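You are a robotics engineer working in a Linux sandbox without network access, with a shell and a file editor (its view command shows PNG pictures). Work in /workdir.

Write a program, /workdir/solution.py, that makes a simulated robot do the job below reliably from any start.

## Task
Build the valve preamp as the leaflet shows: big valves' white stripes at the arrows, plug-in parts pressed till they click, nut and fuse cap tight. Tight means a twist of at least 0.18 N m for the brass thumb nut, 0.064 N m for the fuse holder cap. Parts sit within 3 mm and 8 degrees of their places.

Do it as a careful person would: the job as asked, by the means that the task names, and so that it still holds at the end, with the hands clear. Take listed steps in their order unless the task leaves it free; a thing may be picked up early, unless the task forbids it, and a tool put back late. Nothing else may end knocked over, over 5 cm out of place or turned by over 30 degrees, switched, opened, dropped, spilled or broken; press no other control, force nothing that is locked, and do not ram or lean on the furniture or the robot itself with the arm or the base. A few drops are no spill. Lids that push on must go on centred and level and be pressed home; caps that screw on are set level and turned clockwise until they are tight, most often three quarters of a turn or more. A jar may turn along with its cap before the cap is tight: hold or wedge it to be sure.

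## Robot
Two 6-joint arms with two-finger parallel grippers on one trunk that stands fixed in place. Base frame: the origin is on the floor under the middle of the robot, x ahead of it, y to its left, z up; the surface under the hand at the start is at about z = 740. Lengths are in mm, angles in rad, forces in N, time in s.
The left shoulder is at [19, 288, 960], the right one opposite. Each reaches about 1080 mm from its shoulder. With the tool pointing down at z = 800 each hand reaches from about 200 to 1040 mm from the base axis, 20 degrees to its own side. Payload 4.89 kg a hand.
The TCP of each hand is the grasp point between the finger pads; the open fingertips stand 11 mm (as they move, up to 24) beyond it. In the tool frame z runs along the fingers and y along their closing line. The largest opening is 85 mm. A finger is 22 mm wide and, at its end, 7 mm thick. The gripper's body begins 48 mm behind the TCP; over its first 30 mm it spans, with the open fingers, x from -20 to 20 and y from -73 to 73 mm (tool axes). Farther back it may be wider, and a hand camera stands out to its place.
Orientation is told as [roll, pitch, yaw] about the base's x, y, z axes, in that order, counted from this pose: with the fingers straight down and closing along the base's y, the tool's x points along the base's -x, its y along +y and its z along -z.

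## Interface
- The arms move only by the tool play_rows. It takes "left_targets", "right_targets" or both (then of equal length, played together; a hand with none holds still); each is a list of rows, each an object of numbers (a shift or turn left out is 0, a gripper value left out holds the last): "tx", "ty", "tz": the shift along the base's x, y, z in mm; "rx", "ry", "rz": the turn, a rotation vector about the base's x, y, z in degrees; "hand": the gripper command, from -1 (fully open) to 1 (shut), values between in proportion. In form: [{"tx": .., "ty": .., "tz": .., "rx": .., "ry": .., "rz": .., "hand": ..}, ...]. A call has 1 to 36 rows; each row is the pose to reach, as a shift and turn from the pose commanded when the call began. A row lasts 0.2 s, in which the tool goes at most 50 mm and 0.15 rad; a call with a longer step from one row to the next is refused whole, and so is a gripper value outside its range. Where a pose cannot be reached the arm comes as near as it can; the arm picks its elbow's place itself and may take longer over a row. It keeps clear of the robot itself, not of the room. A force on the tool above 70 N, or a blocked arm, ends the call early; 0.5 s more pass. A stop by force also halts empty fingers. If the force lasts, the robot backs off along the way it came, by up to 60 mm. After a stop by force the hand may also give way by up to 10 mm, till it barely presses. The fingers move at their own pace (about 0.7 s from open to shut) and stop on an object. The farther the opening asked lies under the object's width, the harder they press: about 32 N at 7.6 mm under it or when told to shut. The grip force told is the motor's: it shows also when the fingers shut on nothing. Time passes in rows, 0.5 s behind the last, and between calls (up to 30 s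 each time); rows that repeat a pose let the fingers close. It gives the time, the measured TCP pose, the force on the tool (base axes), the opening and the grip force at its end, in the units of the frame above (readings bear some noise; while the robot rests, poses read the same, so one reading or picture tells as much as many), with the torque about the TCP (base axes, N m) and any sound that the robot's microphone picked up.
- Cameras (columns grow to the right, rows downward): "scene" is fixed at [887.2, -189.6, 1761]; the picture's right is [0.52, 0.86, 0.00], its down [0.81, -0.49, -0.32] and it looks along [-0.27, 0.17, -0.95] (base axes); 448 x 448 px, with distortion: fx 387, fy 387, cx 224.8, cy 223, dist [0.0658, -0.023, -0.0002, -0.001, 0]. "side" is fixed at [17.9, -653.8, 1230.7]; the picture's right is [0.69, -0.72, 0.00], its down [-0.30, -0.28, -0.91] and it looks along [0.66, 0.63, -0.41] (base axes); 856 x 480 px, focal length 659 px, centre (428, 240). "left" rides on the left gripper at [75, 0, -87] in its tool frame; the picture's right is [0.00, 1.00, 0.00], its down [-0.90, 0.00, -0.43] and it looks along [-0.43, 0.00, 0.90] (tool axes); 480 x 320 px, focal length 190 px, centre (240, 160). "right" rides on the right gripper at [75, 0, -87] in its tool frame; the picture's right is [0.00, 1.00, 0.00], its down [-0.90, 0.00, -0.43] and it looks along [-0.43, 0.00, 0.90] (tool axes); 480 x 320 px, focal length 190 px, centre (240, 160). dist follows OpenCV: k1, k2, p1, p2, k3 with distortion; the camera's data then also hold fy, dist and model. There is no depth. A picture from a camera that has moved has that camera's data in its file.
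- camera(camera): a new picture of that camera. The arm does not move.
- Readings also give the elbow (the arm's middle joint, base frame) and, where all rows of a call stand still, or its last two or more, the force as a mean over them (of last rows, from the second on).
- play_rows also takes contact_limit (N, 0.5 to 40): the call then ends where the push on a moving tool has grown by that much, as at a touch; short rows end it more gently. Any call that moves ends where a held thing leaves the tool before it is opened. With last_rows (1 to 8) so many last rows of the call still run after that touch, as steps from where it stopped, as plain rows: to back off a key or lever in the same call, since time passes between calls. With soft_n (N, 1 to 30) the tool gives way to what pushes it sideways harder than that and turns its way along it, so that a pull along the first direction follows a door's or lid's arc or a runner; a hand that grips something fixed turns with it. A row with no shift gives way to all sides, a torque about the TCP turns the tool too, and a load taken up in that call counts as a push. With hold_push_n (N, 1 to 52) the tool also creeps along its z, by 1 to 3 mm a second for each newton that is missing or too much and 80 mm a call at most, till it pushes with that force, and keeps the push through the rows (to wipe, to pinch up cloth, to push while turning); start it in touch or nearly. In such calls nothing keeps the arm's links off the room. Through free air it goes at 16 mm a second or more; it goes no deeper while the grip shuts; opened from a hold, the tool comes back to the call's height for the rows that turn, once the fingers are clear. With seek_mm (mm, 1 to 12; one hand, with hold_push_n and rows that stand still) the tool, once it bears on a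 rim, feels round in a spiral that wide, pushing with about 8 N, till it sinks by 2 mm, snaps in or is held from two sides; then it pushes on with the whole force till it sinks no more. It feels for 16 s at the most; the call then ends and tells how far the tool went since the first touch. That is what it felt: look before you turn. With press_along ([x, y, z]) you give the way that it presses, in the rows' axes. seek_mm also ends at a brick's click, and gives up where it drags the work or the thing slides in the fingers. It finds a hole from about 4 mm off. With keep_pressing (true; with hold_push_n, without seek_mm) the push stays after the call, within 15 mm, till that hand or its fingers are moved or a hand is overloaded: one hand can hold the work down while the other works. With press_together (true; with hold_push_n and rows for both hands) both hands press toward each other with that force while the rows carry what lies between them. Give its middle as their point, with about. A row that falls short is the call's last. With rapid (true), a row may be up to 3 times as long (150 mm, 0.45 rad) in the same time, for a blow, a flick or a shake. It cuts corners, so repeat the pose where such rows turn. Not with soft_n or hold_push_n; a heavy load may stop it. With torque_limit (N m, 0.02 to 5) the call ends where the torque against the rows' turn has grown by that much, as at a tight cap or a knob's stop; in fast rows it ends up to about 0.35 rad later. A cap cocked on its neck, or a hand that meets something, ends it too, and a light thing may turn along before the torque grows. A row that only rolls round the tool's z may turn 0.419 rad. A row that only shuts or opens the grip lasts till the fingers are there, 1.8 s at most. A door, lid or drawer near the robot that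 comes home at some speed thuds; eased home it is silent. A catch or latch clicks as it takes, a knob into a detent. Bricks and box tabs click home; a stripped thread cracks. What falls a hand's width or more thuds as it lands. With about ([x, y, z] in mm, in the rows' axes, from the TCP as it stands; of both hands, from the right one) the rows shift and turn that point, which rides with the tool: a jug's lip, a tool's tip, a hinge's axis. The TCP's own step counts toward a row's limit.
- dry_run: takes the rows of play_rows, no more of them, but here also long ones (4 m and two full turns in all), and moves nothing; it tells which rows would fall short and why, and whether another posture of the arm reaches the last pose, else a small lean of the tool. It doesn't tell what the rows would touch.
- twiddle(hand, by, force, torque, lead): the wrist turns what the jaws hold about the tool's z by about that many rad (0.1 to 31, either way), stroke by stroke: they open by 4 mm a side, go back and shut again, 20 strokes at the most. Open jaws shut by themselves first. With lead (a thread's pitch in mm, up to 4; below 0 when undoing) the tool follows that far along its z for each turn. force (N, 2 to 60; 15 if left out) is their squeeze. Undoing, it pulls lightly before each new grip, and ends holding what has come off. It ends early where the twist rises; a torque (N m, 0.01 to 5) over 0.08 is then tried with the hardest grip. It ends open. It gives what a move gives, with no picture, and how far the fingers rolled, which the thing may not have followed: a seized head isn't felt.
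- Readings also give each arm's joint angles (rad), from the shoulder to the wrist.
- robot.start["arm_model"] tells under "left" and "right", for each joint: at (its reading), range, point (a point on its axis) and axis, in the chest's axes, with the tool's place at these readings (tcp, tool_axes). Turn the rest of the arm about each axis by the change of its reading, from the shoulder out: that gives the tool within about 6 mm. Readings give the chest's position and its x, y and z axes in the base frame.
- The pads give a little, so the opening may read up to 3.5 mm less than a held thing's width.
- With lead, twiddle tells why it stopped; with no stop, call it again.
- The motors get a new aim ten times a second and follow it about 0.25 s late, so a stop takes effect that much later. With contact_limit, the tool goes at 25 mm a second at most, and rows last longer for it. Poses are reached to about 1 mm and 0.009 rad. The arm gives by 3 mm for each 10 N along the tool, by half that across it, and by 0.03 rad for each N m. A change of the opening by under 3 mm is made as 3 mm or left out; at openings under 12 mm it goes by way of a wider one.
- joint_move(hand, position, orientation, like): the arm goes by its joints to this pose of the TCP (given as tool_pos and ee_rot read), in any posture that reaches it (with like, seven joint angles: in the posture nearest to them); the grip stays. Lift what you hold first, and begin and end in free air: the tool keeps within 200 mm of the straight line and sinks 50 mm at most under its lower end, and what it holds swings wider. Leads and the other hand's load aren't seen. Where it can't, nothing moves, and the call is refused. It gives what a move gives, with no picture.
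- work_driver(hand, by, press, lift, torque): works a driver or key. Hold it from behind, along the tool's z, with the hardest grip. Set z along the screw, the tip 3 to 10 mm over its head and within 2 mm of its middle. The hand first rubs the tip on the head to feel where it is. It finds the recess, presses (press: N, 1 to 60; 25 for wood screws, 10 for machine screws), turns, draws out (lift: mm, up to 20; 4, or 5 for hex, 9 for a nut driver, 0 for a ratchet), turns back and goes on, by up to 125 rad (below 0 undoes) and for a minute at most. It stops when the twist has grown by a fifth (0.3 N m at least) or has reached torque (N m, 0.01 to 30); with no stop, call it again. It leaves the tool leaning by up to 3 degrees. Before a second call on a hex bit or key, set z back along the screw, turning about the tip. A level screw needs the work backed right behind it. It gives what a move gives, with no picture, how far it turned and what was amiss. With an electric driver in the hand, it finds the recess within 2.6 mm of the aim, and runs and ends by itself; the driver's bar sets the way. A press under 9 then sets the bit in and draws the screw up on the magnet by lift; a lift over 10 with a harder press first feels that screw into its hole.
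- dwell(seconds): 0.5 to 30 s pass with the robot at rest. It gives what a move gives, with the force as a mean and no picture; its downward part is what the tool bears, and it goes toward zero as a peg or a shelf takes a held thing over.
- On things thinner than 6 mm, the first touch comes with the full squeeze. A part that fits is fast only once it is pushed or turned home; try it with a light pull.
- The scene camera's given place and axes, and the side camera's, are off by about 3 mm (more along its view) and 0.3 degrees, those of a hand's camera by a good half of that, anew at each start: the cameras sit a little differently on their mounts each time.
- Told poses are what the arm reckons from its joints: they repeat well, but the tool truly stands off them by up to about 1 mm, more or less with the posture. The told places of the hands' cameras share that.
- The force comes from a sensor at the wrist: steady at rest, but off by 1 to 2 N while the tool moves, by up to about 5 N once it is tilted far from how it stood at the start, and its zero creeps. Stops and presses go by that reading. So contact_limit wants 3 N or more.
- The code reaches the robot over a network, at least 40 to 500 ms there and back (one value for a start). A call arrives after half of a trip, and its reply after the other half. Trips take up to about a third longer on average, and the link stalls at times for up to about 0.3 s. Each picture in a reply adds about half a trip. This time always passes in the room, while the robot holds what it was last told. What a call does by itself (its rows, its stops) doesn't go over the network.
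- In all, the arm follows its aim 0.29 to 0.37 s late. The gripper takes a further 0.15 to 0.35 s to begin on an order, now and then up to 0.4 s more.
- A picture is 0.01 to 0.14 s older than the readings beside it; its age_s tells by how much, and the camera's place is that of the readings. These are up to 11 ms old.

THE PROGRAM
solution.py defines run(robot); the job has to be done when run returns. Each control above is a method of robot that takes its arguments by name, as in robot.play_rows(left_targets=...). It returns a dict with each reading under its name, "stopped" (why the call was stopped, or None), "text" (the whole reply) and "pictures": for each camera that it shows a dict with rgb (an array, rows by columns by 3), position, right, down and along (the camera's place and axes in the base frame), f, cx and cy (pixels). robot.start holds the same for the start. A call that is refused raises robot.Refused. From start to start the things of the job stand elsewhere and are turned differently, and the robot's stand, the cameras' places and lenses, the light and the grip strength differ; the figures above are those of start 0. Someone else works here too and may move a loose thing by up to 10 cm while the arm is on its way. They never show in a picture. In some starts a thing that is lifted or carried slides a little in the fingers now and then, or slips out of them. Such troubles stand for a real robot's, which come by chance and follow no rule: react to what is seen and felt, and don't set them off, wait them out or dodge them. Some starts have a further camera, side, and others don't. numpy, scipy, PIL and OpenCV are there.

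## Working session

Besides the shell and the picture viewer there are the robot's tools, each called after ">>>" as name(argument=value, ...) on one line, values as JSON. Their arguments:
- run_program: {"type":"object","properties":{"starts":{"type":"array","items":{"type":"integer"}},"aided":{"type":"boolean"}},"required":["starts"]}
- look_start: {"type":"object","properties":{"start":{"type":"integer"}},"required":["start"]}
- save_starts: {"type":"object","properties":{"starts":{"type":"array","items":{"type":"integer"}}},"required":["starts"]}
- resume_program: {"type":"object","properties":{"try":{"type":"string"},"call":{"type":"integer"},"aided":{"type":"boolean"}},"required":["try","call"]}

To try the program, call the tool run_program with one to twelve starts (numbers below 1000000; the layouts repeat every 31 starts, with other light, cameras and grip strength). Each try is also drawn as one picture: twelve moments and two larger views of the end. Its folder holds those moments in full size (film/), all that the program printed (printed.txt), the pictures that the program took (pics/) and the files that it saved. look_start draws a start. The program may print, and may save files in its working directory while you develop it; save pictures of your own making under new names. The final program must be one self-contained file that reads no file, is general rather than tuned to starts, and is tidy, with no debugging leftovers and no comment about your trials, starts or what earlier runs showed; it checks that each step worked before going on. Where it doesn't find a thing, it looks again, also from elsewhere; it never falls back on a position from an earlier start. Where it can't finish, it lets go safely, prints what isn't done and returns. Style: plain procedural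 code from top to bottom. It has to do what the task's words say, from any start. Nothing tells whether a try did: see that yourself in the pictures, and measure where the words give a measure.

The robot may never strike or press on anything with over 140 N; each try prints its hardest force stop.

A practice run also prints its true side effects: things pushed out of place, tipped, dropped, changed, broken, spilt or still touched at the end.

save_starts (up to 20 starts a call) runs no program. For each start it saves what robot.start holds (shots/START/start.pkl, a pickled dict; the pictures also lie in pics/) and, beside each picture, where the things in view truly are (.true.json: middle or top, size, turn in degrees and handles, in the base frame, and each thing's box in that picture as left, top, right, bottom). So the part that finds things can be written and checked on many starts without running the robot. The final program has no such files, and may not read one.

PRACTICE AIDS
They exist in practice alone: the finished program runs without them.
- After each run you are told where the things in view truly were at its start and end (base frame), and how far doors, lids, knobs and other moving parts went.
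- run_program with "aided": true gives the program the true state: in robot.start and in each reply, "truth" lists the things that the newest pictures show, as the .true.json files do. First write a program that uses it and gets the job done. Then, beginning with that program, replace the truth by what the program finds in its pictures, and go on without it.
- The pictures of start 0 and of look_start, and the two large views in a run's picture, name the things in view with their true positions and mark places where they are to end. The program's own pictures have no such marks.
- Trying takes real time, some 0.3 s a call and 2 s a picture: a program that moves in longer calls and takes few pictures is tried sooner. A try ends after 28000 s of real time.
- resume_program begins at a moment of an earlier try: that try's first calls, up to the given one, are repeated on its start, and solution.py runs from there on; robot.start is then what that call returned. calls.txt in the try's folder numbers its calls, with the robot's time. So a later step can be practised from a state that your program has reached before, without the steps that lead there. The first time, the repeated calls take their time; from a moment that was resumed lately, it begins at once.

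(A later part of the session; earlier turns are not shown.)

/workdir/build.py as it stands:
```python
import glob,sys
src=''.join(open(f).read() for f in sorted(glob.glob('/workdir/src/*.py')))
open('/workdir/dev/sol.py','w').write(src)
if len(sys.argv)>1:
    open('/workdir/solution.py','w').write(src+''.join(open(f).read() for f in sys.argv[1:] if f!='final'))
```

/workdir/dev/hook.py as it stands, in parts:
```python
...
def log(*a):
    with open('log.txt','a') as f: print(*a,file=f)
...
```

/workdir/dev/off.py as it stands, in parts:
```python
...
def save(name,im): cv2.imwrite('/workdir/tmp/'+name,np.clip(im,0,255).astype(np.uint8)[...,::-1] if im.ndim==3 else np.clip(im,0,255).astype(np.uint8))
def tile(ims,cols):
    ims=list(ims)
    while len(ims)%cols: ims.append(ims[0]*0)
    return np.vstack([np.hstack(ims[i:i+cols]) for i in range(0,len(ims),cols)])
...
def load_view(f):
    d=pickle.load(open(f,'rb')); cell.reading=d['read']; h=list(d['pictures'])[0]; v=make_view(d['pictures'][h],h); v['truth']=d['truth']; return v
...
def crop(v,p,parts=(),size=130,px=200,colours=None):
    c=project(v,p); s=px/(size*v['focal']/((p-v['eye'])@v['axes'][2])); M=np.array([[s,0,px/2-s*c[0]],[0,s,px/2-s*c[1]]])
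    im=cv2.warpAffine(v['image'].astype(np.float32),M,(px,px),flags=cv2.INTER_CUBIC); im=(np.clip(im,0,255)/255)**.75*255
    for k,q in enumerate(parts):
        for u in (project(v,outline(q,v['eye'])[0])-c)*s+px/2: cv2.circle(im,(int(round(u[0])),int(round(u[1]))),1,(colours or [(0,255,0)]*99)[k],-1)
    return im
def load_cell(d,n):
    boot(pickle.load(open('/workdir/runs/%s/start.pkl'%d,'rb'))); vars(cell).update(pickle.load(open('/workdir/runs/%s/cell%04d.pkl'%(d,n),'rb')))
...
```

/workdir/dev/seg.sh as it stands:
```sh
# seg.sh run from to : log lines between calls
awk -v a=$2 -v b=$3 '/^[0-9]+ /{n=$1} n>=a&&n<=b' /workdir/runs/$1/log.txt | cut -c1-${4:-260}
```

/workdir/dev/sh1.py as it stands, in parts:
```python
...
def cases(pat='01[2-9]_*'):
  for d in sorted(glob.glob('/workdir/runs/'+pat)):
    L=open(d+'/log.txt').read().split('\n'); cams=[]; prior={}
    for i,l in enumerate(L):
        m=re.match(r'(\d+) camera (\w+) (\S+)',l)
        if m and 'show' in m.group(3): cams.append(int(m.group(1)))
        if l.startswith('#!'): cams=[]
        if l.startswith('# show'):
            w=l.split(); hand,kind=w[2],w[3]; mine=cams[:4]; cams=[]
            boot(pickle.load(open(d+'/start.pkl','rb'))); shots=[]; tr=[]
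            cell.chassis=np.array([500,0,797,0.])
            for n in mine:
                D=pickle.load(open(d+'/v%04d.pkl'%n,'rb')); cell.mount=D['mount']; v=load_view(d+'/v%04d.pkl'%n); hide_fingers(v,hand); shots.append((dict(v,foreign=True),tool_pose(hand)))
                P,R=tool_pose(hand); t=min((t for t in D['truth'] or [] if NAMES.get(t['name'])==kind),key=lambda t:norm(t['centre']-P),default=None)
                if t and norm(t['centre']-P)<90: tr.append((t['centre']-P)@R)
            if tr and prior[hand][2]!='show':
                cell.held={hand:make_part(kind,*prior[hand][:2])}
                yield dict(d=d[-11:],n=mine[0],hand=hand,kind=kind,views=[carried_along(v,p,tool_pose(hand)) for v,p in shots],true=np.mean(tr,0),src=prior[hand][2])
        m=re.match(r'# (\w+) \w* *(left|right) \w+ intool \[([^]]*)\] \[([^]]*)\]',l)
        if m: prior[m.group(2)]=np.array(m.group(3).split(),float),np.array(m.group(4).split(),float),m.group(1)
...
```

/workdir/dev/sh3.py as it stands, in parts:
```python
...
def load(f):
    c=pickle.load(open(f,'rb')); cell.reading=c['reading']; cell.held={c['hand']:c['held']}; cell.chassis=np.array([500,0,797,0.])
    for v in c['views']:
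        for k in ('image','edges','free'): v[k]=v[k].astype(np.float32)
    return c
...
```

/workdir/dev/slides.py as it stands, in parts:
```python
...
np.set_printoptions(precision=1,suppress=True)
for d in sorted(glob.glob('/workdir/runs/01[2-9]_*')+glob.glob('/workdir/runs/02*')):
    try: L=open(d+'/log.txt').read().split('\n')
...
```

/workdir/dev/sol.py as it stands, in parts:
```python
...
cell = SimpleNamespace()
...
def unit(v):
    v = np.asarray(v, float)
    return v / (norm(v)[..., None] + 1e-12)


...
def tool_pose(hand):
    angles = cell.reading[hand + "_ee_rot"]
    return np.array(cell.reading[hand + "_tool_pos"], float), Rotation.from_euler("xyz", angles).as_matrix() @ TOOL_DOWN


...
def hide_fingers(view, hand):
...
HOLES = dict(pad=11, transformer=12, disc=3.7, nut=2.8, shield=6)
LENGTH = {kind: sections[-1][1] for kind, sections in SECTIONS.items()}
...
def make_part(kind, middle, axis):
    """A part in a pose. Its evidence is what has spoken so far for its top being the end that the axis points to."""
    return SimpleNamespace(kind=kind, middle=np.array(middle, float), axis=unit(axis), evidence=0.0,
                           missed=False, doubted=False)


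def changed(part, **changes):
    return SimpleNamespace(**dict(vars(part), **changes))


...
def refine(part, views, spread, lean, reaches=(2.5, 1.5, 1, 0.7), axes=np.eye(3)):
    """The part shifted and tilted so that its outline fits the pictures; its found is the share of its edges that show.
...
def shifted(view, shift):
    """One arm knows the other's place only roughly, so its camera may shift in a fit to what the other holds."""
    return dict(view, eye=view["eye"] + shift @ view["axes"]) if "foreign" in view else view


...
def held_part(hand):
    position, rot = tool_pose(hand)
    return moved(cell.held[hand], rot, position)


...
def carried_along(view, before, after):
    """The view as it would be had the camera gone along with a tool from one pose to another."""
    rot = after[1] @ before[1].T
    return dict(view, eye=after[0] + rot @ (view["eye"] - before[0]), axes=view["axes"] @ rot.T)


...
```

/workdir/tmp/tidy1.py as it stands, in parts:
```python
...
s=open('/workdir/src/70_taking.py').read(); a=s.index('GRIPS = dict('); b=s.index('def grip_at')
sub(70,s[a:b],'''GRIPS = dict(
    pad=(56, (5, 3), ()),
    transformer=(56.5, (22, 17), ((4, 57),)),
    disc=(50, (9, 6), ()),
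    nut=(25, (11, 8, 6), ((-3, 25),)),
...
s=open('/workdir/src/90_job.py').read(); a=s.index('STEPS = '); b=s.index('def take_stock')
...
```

```bash
cd /workdir && bash dev/seg.sh 018_start162 755 865 240 | grep -v "camera\|look_from\|show/" | grep -v "^      .*85.1 0" | head -110
```

```text
      r [529.4, -41.3, 940.9] [0.002, 0.004, 0.508] F [0.5, 1.4, -1.5] T [-0.18, 0.05, 0.0] w 33.2 0.1
      r [604.7, 13.2, 939.9] [-0.006, 0.0, 1.553] F [0.4, 0.5, -1.0] T [-0.08, 0.03, 0.02] w 84.8 0.1
      r [604.7, 12.9, 904.5] [0.002, -0.005, 1.552] F [0.6, 0.9, -0.6] T [-0.12, 0.06, 0.02] w 84.8 0.1
      r [604.5, 12.6, 940.5] [0.002, -0.005, 1.552] F [0.5, 1.0, -1.2] T [-0.13, 0.04, 0.01] w 84.8 0.1
      r [784.7, 10.0, 939.1] [0.0, 0.003, 1.551] F [0.7, 1.3, -0.4] T [-0.18, 0.07, 0.02] w 84.8 0.1
      r [784.4, 10.1, 905.5] [-0.002, 0.003, 1.551] F [0.7, 1.2, -0.6] T [-0.17, 0.09, 0.04] w 84.8 0.1
      r [693.2, -64.2, 939.9] [0.002, -0.005, 1.55] F [0.9, 1.3, -0.4] T [-0.17, 0.12, 0.02] w 84.8 0.1
# loose 3 missed []
765 dry_run g/plan_grip/can_reach  t None real 2440  ['every row is in reach']
# grip knob right room 7.0 gap 7 lean 8 score 1.67 ev 0.00 est [693.3 -41.6 758.5] tilt 13.7
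766  take/travel/move  t 1239.0 real 2442  
      r [700.9, -44.7, 813.5] [0.14, 0.018, 1.073] F [0.4, 1.7, -0.3] T [-0.23, 0.05, 0.06] w 42.9 0.1
768  close_on/feel_towards/shift_by {'contact_limit': 6} t 1241.4 real 2446  
      r [695.4, -42.7, 778.7] [0.14, 0.018, 1.073] F [1.3, 1.1, -0.3] T [-0.14, 0.16, 0.06] w 42.9 0.0
769  g/close_on/set_grip  t 1242.9 real 2449  
      r [695.5, -42.8, 779.1] [0.14, 0.018, 1.073] F [1.2, 0.7, 0.6] T [-0.11, 0.13, 0.05] w 30.5 37.2
# close_on  right knob intool [-0.4 -0.  20.7] [ 12.1  -0.  -56. ] foot -47.4 est [693.  -41.4 758.6] tilt 13.7
770  g/take/shift_by  t 1244.4 real 2452 STOP stopped in row 6 (right hand): the held thing left the tool 
      r [695.5, -42.7, 829.2] [0.139, 0.018, 1.072] F [0.7, 0.6, -1.1] T [-0.08, 0.1, 0.02] w 0.0 30.8
#! TROUBLE in take the knob slipped out of the fingers
771  persist/draw_back/set_grip  t 1245.7 real 2454  
      r [695.5, -42.6, 829.0] [0.139, 0.018, 1.072] F [0.5, 0.6, -1.1] T [-0.06, 0.07, 0.01] w 11.9 0.1
772  draw_back/park/move  t 1247.2 real 2456  
      r [695.5, -42.8, 1000.4] [0.139, 0.018, 1.072] F [0.7, 1.2, -0.8] T [-0.16, 0.1, 0.04] w 11.9 0.2
773  draw_back/park/move  t 1250.1 real 2459  
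      r [429.4, -520.0, 1079.6] [0.004, 0.002, -0.002] F [1.0, 1.7, -1.3] T [-0.25, 0.15, 0.02] w 11.9 0.1
#### install knob gain call 773 t 1250.1
      r [604.2, 15.3, 939.8] [-0.007, -0.003, 1.555] F [0.4, 1.0, -0.7] T [-0.14, 0.03, 0.02] w 85.3 0.1
      r [604.3, 15.5, 905.4] [0.005, -0.001, 1.555] F [1.3, 0.9, -0.4] T [-0.12, 0.18, 0.03] w 85.3 0.0
      r [604.5, 15.3, 939.8] [0.004, -0.001, 1.555] F [0.8, 1.4, -1.0] T [-0.18, 0.1, 0.01] w 85.3 0.0
      r [783.6, 11.7, 939.8] [-0.004, 0.0, 1.546] F [0.5, 1.1, -1.2] T [-0.14, 0.04, 0.02] w 85.3 0.1
      r [784.1, 12.5, 905.0] [0.002, 0.002, 1.557] F [1.4, 1.0, -0.7] T [-0.13, 0.17, 0.02] w 85.3 0.1
      r [692.8, -61.0, 939.7] [0.002, 0.002, 1.555] F [0.5, 0.9, -0.7] T [-0.11, 0.06, 0.02] w 85.3 0.1
# loose 3 missed []
#! TROUBLE in install the knob has moved
783  draw_back/park/move  t 1263.2 real 2476  
      r [692.5, -60.4, 1000.2] [0.002, 0.002, 1.555] F [0.4, 1.1, -0.9] T [-0.14, 0.04, 0.01] w 85.3 0.0
784  draw_back/park/move  t 1266.0 real 2481  
      r [430.2, -520.2, 1080.0] [-0.003, -0.005, 0.0] F [0.9, 1.3, -1.1] T [-0.17, 0.12, 0.02] w 85.3 0.0
#### install knob gain call 784 t 1266.0
      r [781.6, -149.1, 855.1] [0.0, 0.0, -0.188] F [0.5, 0.3, -0.6] T [0.0, 0.05, 0.02] w 85.3 0.0
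      r [816.1, 38.4, 920.6] [0.002, 0.0, -0.18] F [0.8, 1.4, -1.1] T [-0.18, 0.09, 0.02] w 85.3 0.0
      r [725.4, -41.5, 854.8] [0.002, 0.0, -0.181] F [1.1, 0.7, -0.6] T [-0.1, 0.15, 0.02] w 85.3 0.0
# loose 3 missed []
791 dry_run g/plan_grip/can_reach  t None real 2496  ['every row is in reach']
# grip knob right room 7.0 gap 7 lean 8 score 1.16 ev 0.27 est [745.7 -44.2 752.3] tilt 109.9
792  take/travel/move  t 1277.7 real 2499  
      r [744.9, -48.8, 813.8] [0.0, 0.14, 1.4] F [0.9, 0.8, -0.4] T [-0.11, 0.12, -0.01] w 43.2 0.0
794  close_on/feel_towards/shift_by {'contact_limit': 6} t 1280.3 real 2504  
      r [744.5, -54.2, 771.4] [0.0, 0.139, 1.398] F [0.9, 0.6, -0.6] T [-0.1, 0.11, 0.02] w 43.2 0.1
795  g/close_on/set_grip  t 1282.2 real 2507  
      r [744.6, -54.1, 771.5] [0.0, 0.139, 1.398] F [1.2, 0.7, 0.2] T [-0.09, 0.16, 0.01] w 28.1 38.4
# close_on  right knob intool [-12.5   0.   17.7] [-56.1  -0.   11.8] foot -41.6 est [746.3 -44.3 752.3] tilt 109.9
796  g/take/shift_by  t 1284.0 real 2511  
      r [744.2, -54.2, 831.5] [-0.002, 0.139, 1.398] F [0.5, 1.0, -1.1] T [-0.14, 0.07, 0.0] w 28.1 37.9
# take  right knob intool [-12.5   0.   17.7] [-56.1  -0.   11.8] foot 18.4 est [745.9 -44.4 812.3] tilt 109.9
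      r [743.7, -54.1, 899.6] [0.0, 0.139, 1.398] F [1.2, 0.7, -1.1] T [-0.11, 0.16, -0.01] w 28.1 37.9
      r [469.9, 24.8, 998.6] [-0.618, -0.522, 2.527] F [-1.1, 1.4, -0.4] T [-0.09, -0.14, -0.06] w 28.1 38.0
      l [469.7, 151.6, 1099.8] [0.0, -0.784, -1.571] F [1.2, 0.2, 1.0] T [0.08, 0.2, -0.11] w 84.8 0.0
      l [469.8, 81.2, 1028.8] [-0.002, -0.784, -1.569] F [1.6, 0.2, 1.1] T [0.11, 0.25, -0.15] w 84.8 0.2
      r [469.7, 25.3, 998.6] [-0.616, -0.522, 2.527] F [-0.7, 1.9, -0.7] T [-0.11, -0.1, -0.02] w 28.1 37.7
      r [470.5, 24.9, 997.5] [0.62, -0.522, 0.611] F [-1.0, 2.2, -0.3] T [-0.17, -0.12, -0.06] w 28.1 37.7
      r [470.1, 25.1, 998.4] [0.618, 0.524, -0.614] F [-0.8, 1.7, 0.3] T [-0.19, -0.11, -0.04] w 28.1 37.6
      r [469.2, 25.4, 998.1] [-0.618, 0.522, -2.52] F [-0.2, 1.4, -0.5] T [-0.07, -0.05, 0.01] w 28.1 38.2
      l [470.0, 151.6, 1099.5] [0.0, -0.786, -1.569] F [1.5, -0.4, 1.2] T [0.17, 0.21, -0.16] w 84.8 0.1
# refit found 0.39
# way round 0.27 -> 0.42 flipped False
# show  right knob intool [-11.2   0.4  20.1] [-56.7  -0.1  -8. ] foot 184.8 est [461.3  34.2 978.2] tilt 113.2
810  g/hand_over/move  t 1306.2 real 2571  
      r [470.7, 16.3, 995.4] [0.003, -0.644, 1.564] F [-0.4, 1.2, 0.1] T [-0.13, -0.05, 0.02] w 28.1 38.1
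811  g/hand_over/move  t 1308.5 real 2577  
      l [471.5, 129.2, 1077.7] [-0.787, 0.0, -0.007] F [1.4, 0.8, 1.2] T [0.04, 0.22, -0.14] w 42.9 0.0
812  g/hand_over/move  t 1309.8 real 2580  
      l [470.1, 76.7, 1024.9] [-0.791, 0.008, -0.009] F [0.8, 0.2, 1.2] T [0.13, 0.17, -0.09] w 42.9 0.1
813  close_on/feel_towards/shift_by {'contact_limit': 6} t 1311.9 real 2583  
      l [470.2, 51.7, 1000.2] [-0.791, 0.006, -0.009] F [1.1, 0.4, 1.9] T [0.19, 0.19, -0.1] w 42.9 0.1
814  g/close_on/set_grip  t 1313.4 real 2587  
      l [470.3, 52.0, 1000.1] [-0.791, 0.006, -0.009] F [0.7, 1.0, 1.7] T [0.18, 0.15, 0.01] w 19.2 38.0
815  g/close_on/set_grip  t 1314.7 real 2589  
      l [470.3, 52.0, 1000.2] [-0.791, 0.006, -0.009] F [0.6, 0.2, 1.7] T [0.16, 0.14, -0.05] w 43.2 0.1
816  g/close_on/shift_by  t 1316.0 real 2591  
      l [470.6, 87.6, 1035.7] [-0.792, 0.007, -0.007] F [1.2, 0.0, 0.7] T [0.07, 0.18, -0.14] w 43.2 0.1
#! TROUBLE in close_on the knob was not gripped
817  persist/draw_back/shift_by  t 1317.6 real 2595  
      l [471.7, 158.4, 1106.0] [-0.792, 0.007, -0.007] F [0.8, -0.2, 0.8] T [0.14, 0.16, -0.11] w 43.2 0.1
818  draw_back/park/move  t 1319.9 real 2600  
      l [430.2, 519.9, 1079.7] [0.002, -0.005, 0.003] F [1.1, -0.9, 0.4] T [0.15, 0.16, -0.01] w 43.2 0.1
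819  persist/draw_back/shift_by  t 1320.8 real 2602  
      r [470.8, 15.9, 996.2] [0.004, -0.644, 1.566] F [-0.3, 1.8, -0.2] T [-0.18, -0.06, 0.01] w 28.1 37.3
820 dry_run g/put_down/can_reach  t None real 2605  ['every row is in reach']
821  put_down/travel/move  t 1324.2 real 2611  
      r [468.1, -226.2, 860.1] [-0.001, 0.142, 1.578] F [0.7, 0.7, -0.6] T [-0.12, 0.11, 0.01] w 28.1 37.9
822  put_down/travel/move  t 1325.5 real 2613  
      r [468.8, -226.2, 814.6] [-0.002, 0.142, 1.569] F [0.7, 0.5, -0.7] T [-0.07, 0.09, 0.01] w 28.1 37.8
823  put_down/feel_towards/shift_by {'contact_limit': 4} t 1327.9 real 2619 STOP stopped in row 2 (right hand): the force on the tool changed by as much as was asked 
      r [467.7, -226.0, 780.7] [-0.002, 0.142, 1.569] F [0.9, 1.1, 1.5] T [-0.14, 0.07, 0.01] w 28.1 37.8
824  put_down/feel_towards/shift_by {'contact_limit': 4} t 1328.9 real 2623 STOP stopped in row 1 (right hand): the force on the tool changed by as much as was asked 
      r [467.7, -226.1, 780.7] [-0.002, 0.142, 1.569] F [0.7, 1.0, 0.6] T [-0.11, 0.0, 0.02] w 28.1 37.9
825  put_down/let_go/set_grip  t 1330.2 real 2626  
      r [467.7, -226.1, 780.7] [-0.002, 0.142, 1.569] F [0.9, 1.1, 0.1] T [-0.14, 0.12, 0.02] w 42.1 0.0
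826  put_down/let_go/shift_by  t 1331.5 real 2628  
      r [467.5, -217.6, 839.9] [-0.003, 0.142, 1.569] F [1.0, 1.1, -1.3] T [-0.16, 0.12, -0.01] w 42.1 0.1
# put_down est [ 467.3 -217.9  759.2] tilt 90.1
#### install knob gain call 826 t 1331.5
      r [412.3, -314.0, 830.4] [0.003, 0.002, -2.944] F [0.6, 1.0, -1.1] T [-0.12, 0.08, 0.03] w 85.3 0.1
      r [413.3, -121.4, 855.1] [0.005, -0.005, 3.136] F [0.6, 0.7, -1.0] T [-0.09, 0.08, 0.02] w 85.3 0.1
      r [487.2, -217.8, 854.7] [-0.002, 0.002, 3.134] F [0.4, 0.7, -0.9] T [-0.09, 0.04, 0.02] w 85.3 0.2
# loose 3 missed []
833 dry_run g/plan_grip/can_reach  t None real 2648  ['every row is in reach']
# grip knob right room 7.0 gap 7 lean 12 score 0.90 ev 0.60 est [ 467.2 -217.9  764.3] tilt 101.6
```

```bash
cd /workdir && cat dev/sheet.py; ls runs/018_start162/v08[0-1]*.pkl runs/018_start162/v079*.pkl runs/018_start162/v078*.pkl; ls runs/018_start174/v07[7-9]*.pkl runs/018_start174/v08[0-2]*.pkl | tr '\n' ' '
```

```text
import sys,pickle,cv2,numpy as np
# sheet.py out scale l t r b cols files...
out=sys.argv[1]; s=float(sys.argv[2]); l,t,r,b,cols=map(int,sys.argv[3:8]); ims=[]
for f in sys.argv[8:]:
    im=cv2.imread(f) if f.endswith('png') else list(pickle.load(open(f,'rb'))['pictures'].values())[0]['rgb'][...,::-1]
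    im=cv2.resize(np.ascontiguousarray(im[t:b,l:r]),None,fx=s,fy=s,interpolation=cv2.INTER_CUBIC)
    cv2.putText(im,f.split('/')[-1][:-4],(3,14),0,.45,(0,255,255)); ims.append(im)
while len(ims)%cols: ims.append(ims[0]*0)
cv2.imwrite(out,np.vstack([np.hstack(ims[i:i+cols]) for i in range(0,len(ims),cols)]))
runs/018_start162/v0780.pkl
runs/018_start162/v0782.pkl
runs/018_start162/v0786.pkl
runs/018_start162/v0788.pkl
runs/018_start162/v0790.pkl
runs/018_start162/v0793.pkl
runs/018_start162/v0802.pkl
runs/018_start162/v0804.pkl
runs/018_start162/v0806.pkl
runs/018_start162/v0808.pkl
runs/018_start174/v0776.pkl runs/018_start174/v0780.pkl runs/018_start174/v0782.pkl runs/018_start174/v0784.pkl runs/018_start174/v0787.pkl runs/018_start174/v0795.pkl runs/018_start174/v0797.pkl runs/018_start174/v0799.pkl runs/018_start174/v0801.pkl runs/018_start174/v0815.pkl runs/018_start174/v0817.pkl runs/018_start174/v0819.pkl runs/018_start174/v0821.pkl runs/018_start174/v0826.pkl 
```

```bash
cd /workdir && R=runs/018_start162; python3 dev/sheet.py tmp/s1.png 1.6 110 60 370 290 4 $R/v0786.pkl $R/v0788.pkl $R/v0790.pkl $R/v0793.pkl $R/v0802.pkl $R/v0804.pkl $R/v0806.pkl $R/v0808.pkl;  R=runs/018_start174; python3 dev/sheet.py tmp/s2.png 1.3 80 30 400 290 4 $R/v0780.pkl $R/v0782.pkl $R/v0784.pkl $R/v0787.pkl $R/v0795.pkl $R/v0797.pkl $R/v0799.pkl $R/v0801.pkl $R/v0815.pkl $R/v0817.pkl $R/v0819.pkl $R/v0821.pkl
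```

```text
(no output)
```

View /workdir/tmp/s1.png

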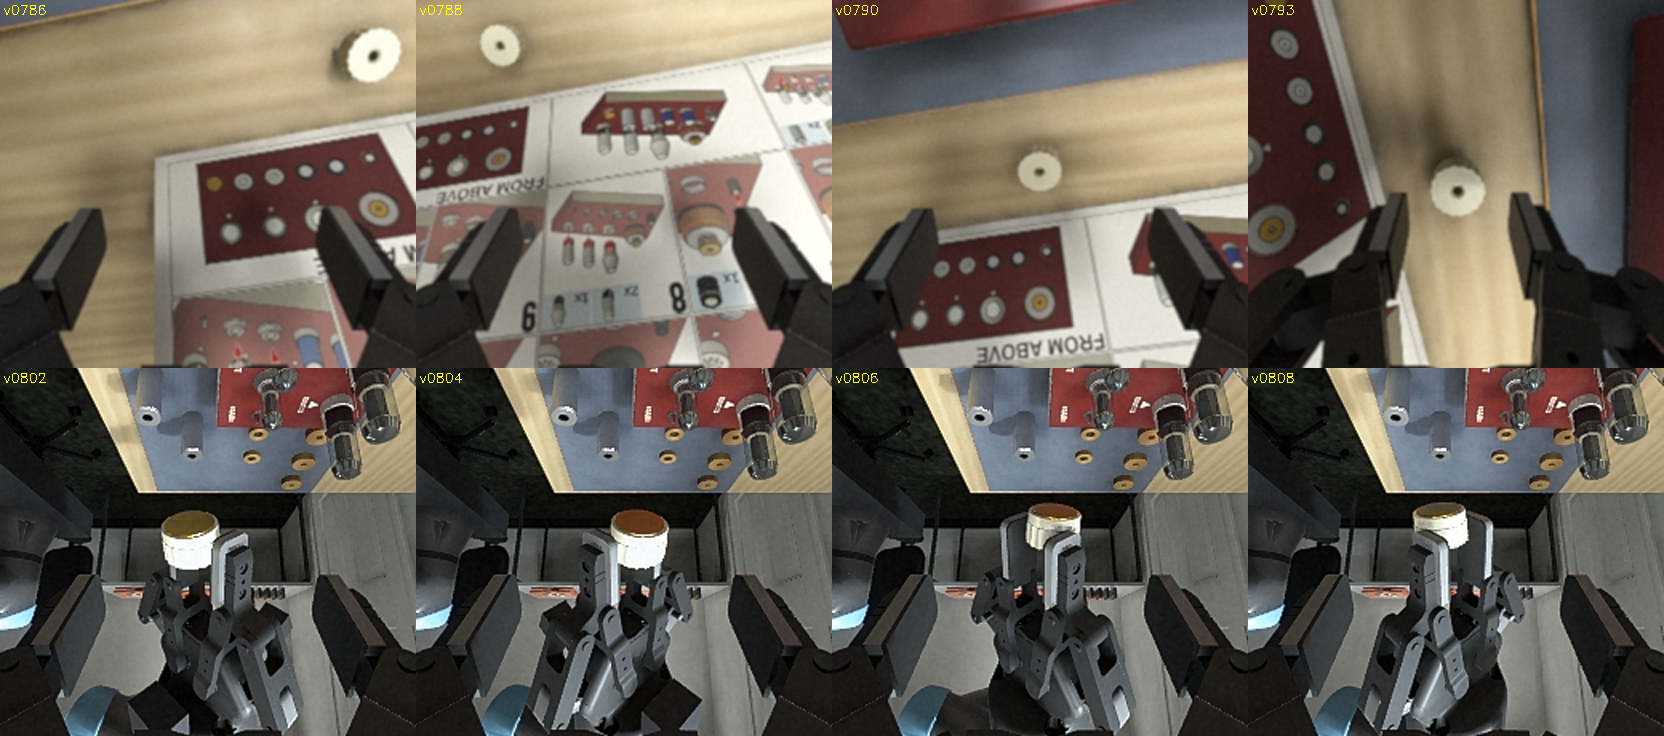

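View /workdir/tmp/s2.png

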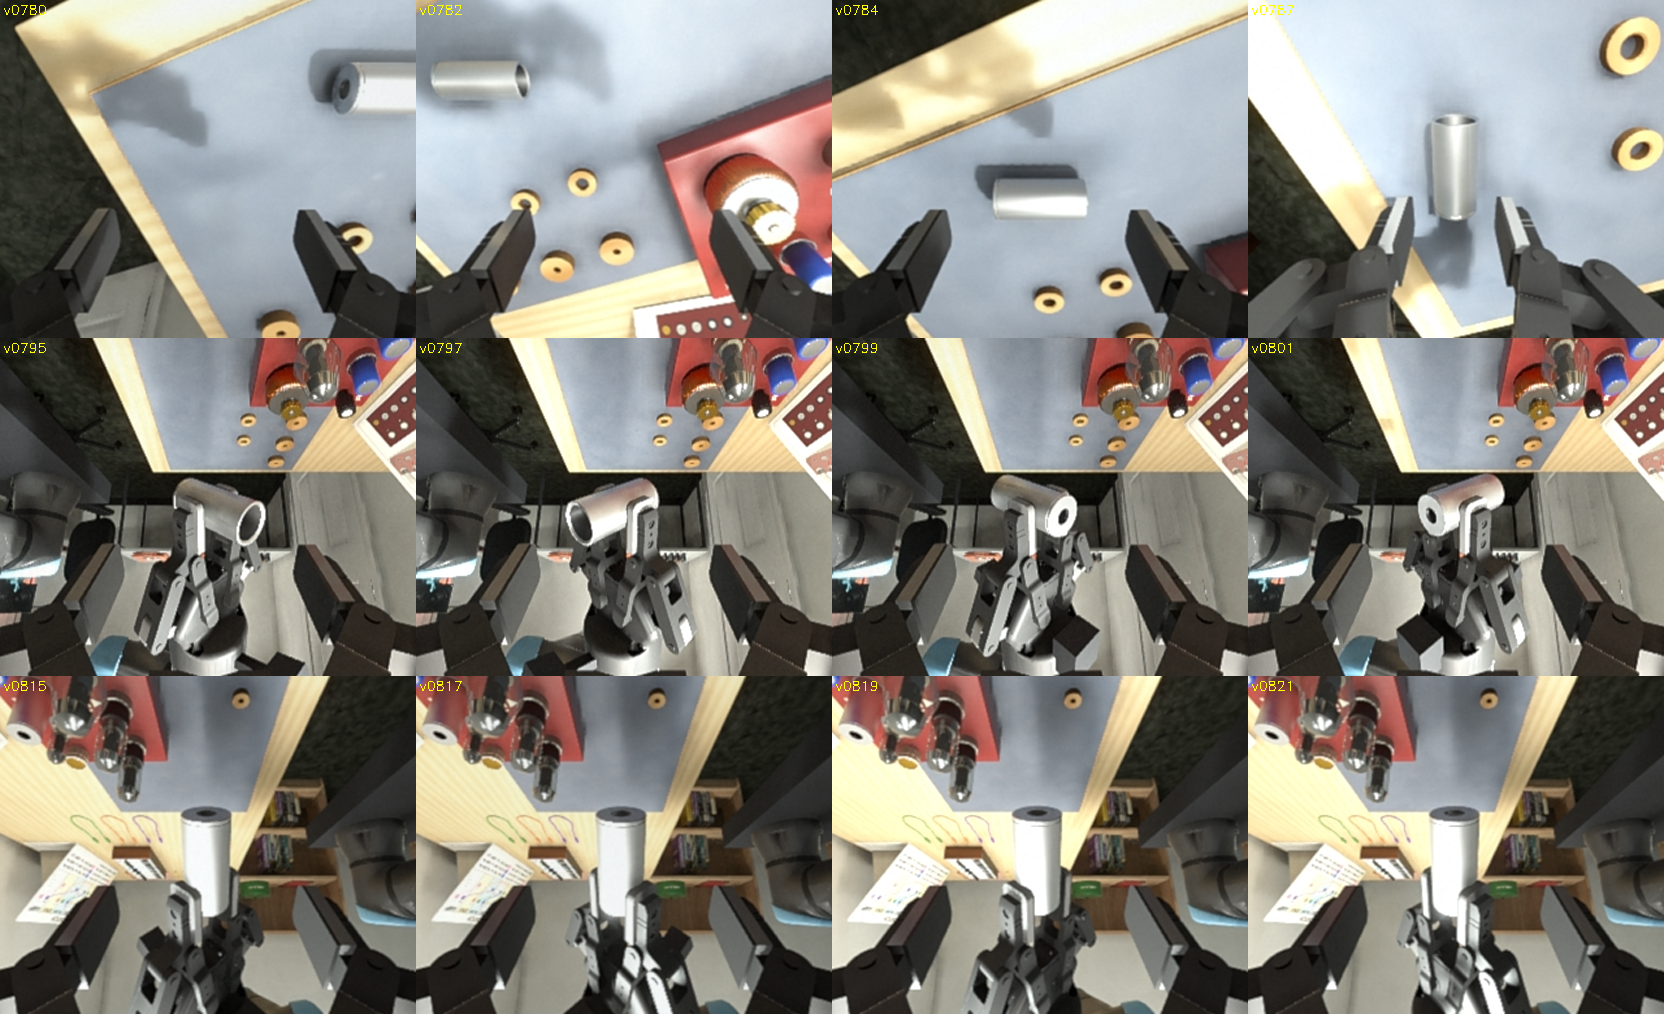

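```bash
cd /workdir
for f in runs/01[4-8]_*/log.txt; do awk -v r=$(echo $f | cut -d/ -f2) '/^# grip/{k=$3; for(i=1;i<NF;i++) if($i=="ev") ev=$(i+1)} /^[0-9]+ /{n=$1} /^# way round/{print k, r, n, $4, $6, $8}' $f; done | sort | awk '{printf "%s %s@%s %s->%s %s | ", substr($1,1,5), substr($2,1,3) substr($2,10), $3, $4, $5, ($6=="True"?"FLIP":""); if(NR%4==0) print ""}'; cat dev/off.py
```

```text
cap 014100@271 0.31->0.44  | cap 014101@280 0.13->0.96  | cap 01496@293 0.35->1.12  | cap 01496@315 1.12->1.89  | 
cap 01496@337 1.89->2.64  | cap 01496@378 2.81->3.06  | cap 015139@281 0.40->1.00  | cap 01696@300 0.48->0.60  | 
cap 018158@308 0.46->0.51  | cap 018162@286 0.23->0.23  | cap 018163@309 0.27->0.25  | capac 014101@569 0.17->0.90  | 
capac 014104@533 0.09->0.81  | capac 014111@565 0.04->0.63 FLIP | capac 014117@484 0.26->0.98  | capac 014117@545 0.09->0.82  | 
capac 015128@576 0.04->0.60 FLIP | capac 016125@682 0.10->0.61 FLIP | capac 016152@553 0.22->0.97  | capac 018156@585 0.17->0.56 FLIP | 
capac 018159@574 0.05->0.65 FLIP | capac 018163@641 0.15->0.90  | capac 018173@632 0.28->0.97  | knob 01493@702 0.38->1.02  | 
knob 018162@809 0.27->0.42  | knob 018162@852 0.60->0.62  | knob 018162@874 0.62->0.43  | knob 018162@896 0.43->0.15  | 
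knob 018162@937 0.32->0.25  | knob 018162@959 0.25->0.00  | shiel 014112@749 0.06->0.01 FLIP | shiel 01496@837 0.33->0.36  | 
shiel 01498@729 0.25->0.20  | shiel 01498@789 0.06->0.03  | shiel 016143@784 0.06->0.02 FLIP | shiel 01696@790 0.34->0.46  | 
shiel 018158@794 0.30->0.40  | shiel 018174@802 0.10->0.00  | import sys,pickle,json,time,glob,os; sys.path.insert(0,'/workdir/dev')
os.system('python3 /workdir/build.py')
import sol; from sol import *
def boot(start):
    cell.robot=SimpleNamespace(start=start); cell.reading=start; cell.arms=start['arm_model']; cell.mount={h:np.zeros(6) for h in HANDS}; cell.grey={}; cell.again=False; cell.dice=np.random.default_rng(1); cell.held={}; cell.lost=[]; cell.failed=[]; cell.seated=[]; cell.loose=[]; cell.clicked=False
def truth0(s):
    out={}
    for f in glob.glob('/workdir/shots/%d/pics/*.true.json'%s):
        for t in json.load(open(f))['things']: out[(t['name'],tuple(t['centre']))]=t
    return list(out.values())
def save(name,im): cv2.imwrite('/workdir/tmp/'+name,np.clip(im,0,255).astype(np.uint8)[...,::-1] if im.ndim==3 else np.clip(im,0,255).astype(np.uint8))
def tile(ims,cols):
    ims=list(ims)
    while len(ims)%cols: ims.append(ims[0]*0)
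    return np.vstack([np.hstack(ims[i:i+cols]) for i in range(0,len(ims),cols)])
NAMES={'rubber transformer pad':'pad','ring transformer':'transformer','steel clamp disc':'disc','brass thumb nut':'nut','cartridge fuse':'fuse','fuse holder cap':'cap','rectifier valve':'rectifier','output valve':'output','filter capacitor':'capacitor','small input valve':'small','valve shield':'shield','large gain knob':'knob'}
def sdirs(): return sorted([d for d in glob.glob('/workdir/runs/01[01]*') if os.path.exists(d+'/bench.pkl')],key=lambda d:int(d.split('start')[-1]))
def load_view(f):
    d=pickle.load(open(f,'rb')); cell.reading=d['read']; h=list(d['pictures'])[0]; v=make_view(d['pictures'][h],h); v['truth']=d['truth']; return v
def load_run(d):
    boot(pickle.load(open(d+'/start.pkl','rb'))); b=pickle.load(open(d+'/bench.pkl','rb')); cell.mount=b['mount']; cell.chassis=b['chassis']; cell.mat=b['mat']
    return [load_view(f) for f in sorted(glob.glob(d+'/v*.pkl'))[:42]]
def raw_truth(V):
    out=[]
    for v in V:
        for t in v['truth'] or []:
            if t['name'] in NAMES:
                out=[o for o in out if not(o['name']==t['name'] and norm(np.subtract(o['centre'],t['centre']))<15)]+[t]
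    return out
def crop(v,p,parts=(),size=130,px=200,colours=None):
    c=project(v,p); s=px/(size*v['focal']/((p-v['eye'])@v['axes'][2])); M=np.array([[s,0,px/2-s*c[0]],[0,s,px/2-s*c[1]]])
    im=cv2.warpAffine(v['image'].astype(np.float32),M,(px,px),flags=cv2.INTER_CUBIC); im=(np.clip(im,0,255)/255)**.75*255
    for k,q in enumerate(parts):
        for u in (project(v,outline(q,v['eye'])[0])-c)*s+px/2: cv2.circle(im,(int(round(u[0])),int(round(u[1]))),1,(colours or [(0,255,0)]*99)[k],-1)
    return im
def load_cell(d,n):
    boot(pickle.load(open('/workdir/runs/%s/start.pkl'%d,'rb'))); vars(cell).update(pickle.load(open('/workdir/runs/%s/cell%04d.pkl'%(d,n),'rb')))
def V(d,*ns): return [load_view('/workdir/runs/%s/v%04d.pkl'%(d,n)) for n in ns]
np.set_printoptions(precision=2,suppress=True,linewidth=170)
```

```bash
cd /workdir && cat dev/sh7.py; bash dev/seg.sh 018_start162 270 290 200 | grep -v "^      "
```

```text
# wide refit test: python3 sh7.py pattern part nparts ; priors are slid on purpose
from sh1 import *
rng=np.random.default_rng(0); out={}; t0=time.time()
for i,c in enumerate(cases(sys.argv[1])):
    if i%int(sys.argv[3])!=int(sys.argv[2]): continue
    h=c['hand']; P,R=tool_pose(h); p0=cell.held[h]; top=held_by_top(h)
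    for k,sl in enumerate(([0,0,0],[rng.uniform(-4,4),0,rng.choice([-12,-9,-5,5])*(0.5 if c["kind"]=="fuse" else 1)])):
        cell.held[h]=changed(p0,middle=p0.middle+sl,width=20)
        fit=find_in_fingers(h,c['views']) if 'find_in_fingers' in globals() else refit_held(h,c['views'],3)
        e=(fit.middle-P)@R-c['true']
        out.setdefault((c['kind'],'top' if top else 'side',k),[]).append(np.r_[e,fit.found])
        if norm(e)>3: print(c['d'],c['n'],c['kind'],top,np.round(sl,0),e,'%.2f'%fit.found,flush=True)
np.set_printoptions(precision=1)
for k in sorted(out):
    a=np.array(out[k]); print(k,len(a),'bad',(norm(a[:,:3])>3).sum(),'max',np.abs(a[:,:3]).max(0),'found %.2f %.2f'%(a[:,3].mean(),a[:,3].min()))
print(time.time()-t0)
270  take/travel/move  t 426.9 real 935  
271 camera left take/look_at_table/look
272  close_on/feel_towards/shift_by {'contact_limit': 6} t 429.5 real 941  
273  g/close_on/set_grip  t 431.0 real 944  
# close_on  left cap intool [13.4  0.  14.9] [57.3  0.   0.1] foot -46.2 est [339.1  23.  751. ] tilt 88.7 true [339.0, 23.0, 752.0] tilt 89 yaw -92.0 err [ 0.1 -0.  -1. ] errtool [-0.1 -0.   1. ]
274  g/take/shift_by  t 432.9 real 948  
# take  left cap intool [13.4  0.  14.9] [57.3  0.   0.1] foot 13.9 est [338.8  23.3 811.1] tilt 88.7 true [339.0, 23.0, 811.0] tilt 89 yaw -92.0 err [-0.2  0.3  0.1] errtool [ 0.3  0.3 -0.1]
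275  show/travel/move  t 436.4 real 954  
276  show/travel/move  t 439.0 real 961  
277  g/show/move  t 440.3 real 963  
278  g/show/move  t 441.4 real 965  
279 camera right g/show/look
280  g/show/move  t 443.7 real 970  
281 camera right g/show/look
282  g/show/move  t 446.0 real 977  
283 camera right g/show/look
284  g/show/move  t 448.3 real 984  
285 camera right g/show/look
286  g/show/move  t 449.8 real 989  
# refit found 0.61
# way round 0.23 -> 0.23 flipped False
# show  left cap intool [13.5 -0.2 14.5] [57.3 -0.  -1.9] foot 133.4 est [479.6  30.9 936.7] tilt 58.4 true [480.0, 31.0, 937.0] tilt 61 yaw 72.0 err [-0.4 -0.1 -0.3] errtool [-0.4  0.2  0.3]
287  g/hand_over/move  t 451.9 real 994  
288  g/hand_over/move  t 453.8 real 997  
289  g/hand_over/move  t 455.1 real 1000  
290  close_on/feel_towards/shift_by {'contact_limit': 6} t 457.1 real 1003  
```

```bash
cd /workdir && cat > dev/ends0.py <<'E'
# collect side-held shows: views + fit (base frame of last shot); also the table views before the grip
from off import *
import re
out=[]
for d in sorted(glob.glob('/workdir/runs/01[2-9]_*')):
    try: L=open(d+'/log.txt').read().split('\n')
    except OSError: continue
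    cams=[]; snap=None
    for i,l in enumerate(L):
        if l.startswith('#### install'): snap=int(l.split()[5]); cams=[]; name=l.split()[2]
        m=re.match(r'(\d+) camera (\w+) (\S+)',l)
        if m: cams.append((int(m.group(1)),m.group(2),m.group(3)))
        m=re.match(r'# show\s+(\w+) (\w+) intool \[(.*?)\] \[(.*?)\]',l)
        if m and m.group(2) in('cap','capacitor','knob','shield','small'):
            mid,ax=(np.array(m.group(k).split(),float) for k in(3,4)); h=m.group(1)
            if abs(ax[2])>40: continue
            try: load_cell(d.split('/')[-1],snap)
            except Exception as e: continue
            shots=[]
            for n,w,who in cams[-4:]:
                v=load_view(d+'/v%04d.pkl'%n); hide_fingers(v,h); shots.append((dict(v,foreign=True),tool_pose(h)))
            views=[carried_along(v,p,tool_pose(h)) for v,p in shots]
            cell.held={h:changed(make_part(m.group(2),mid,ax),width=20)}
            fit=refine(held_part(h),views,[1,.4,1],[.02,.01],(1.5,1,.7),tool_pose(h)[1])
            views=[dict(shifted(v,fit.slack)) for v in views]
            for v in views: v.pop('foreign'); v['image']=v['image'].astype(np.float16); v['edges']=v['edges'].astype(np.float16)
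            out.append(dict(d=d.split('/')[-1],n=cams[-1][0],fit=fit,views=views,grey=dict(cell.grey),chassis=cell.chassis))
pickle.dump(out,open('/workdir/tmp/ends.pkl','wb')); print(len(out))
E
cd dev && python3 ends0.py && cat > ends1.py <<'E'
from off import *
C=pickle.load(open('/workdir/tmp/ends.pkl','rb'))
for kind in sys.argv[1:]:
    rows=[]
    for c in C:
        f=c['fit']
        if f.kind!=kind: continue
        ims=[]
        for way in (1,-1):
            end=f.middle+way*f.axis*LENGTH[kind]/2
            for v in sorted(c['views'],key=lambda v:-way*f.axis@unit(v['eye']-end))[:2]:
                ims.append(crop(v,end,size=44,px=90))
        im=np.hstack(ims+[np.zeros((90,8,3))]); cv2.putText(im,c['d'][1:3]+'_'+c['d'][9:],(2,10),0,.35,(255,255,0)); rows.append(im)
    save('ends_%s.png'%kind,tile(rows,4))
E
python3 ends1.py cap shield capacitor knob small
```

```text
48
```

```bash
cd /workdir && python3 -c "
import cv2,numpy as np
cv2.imwrite('tmp/s1.png',np.vstack([cv2.imread('tmp/ends_%s.png'%k) for k in ('cap','shield','capacitor','knob')]))"; ls tmp/ends_*
```

```text
tmp/ends_cap.png
tmp/ends_capacitor.png
tmp/ends_knob.png
tmp/ends_shield.png
tmp/ends_small.png
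```

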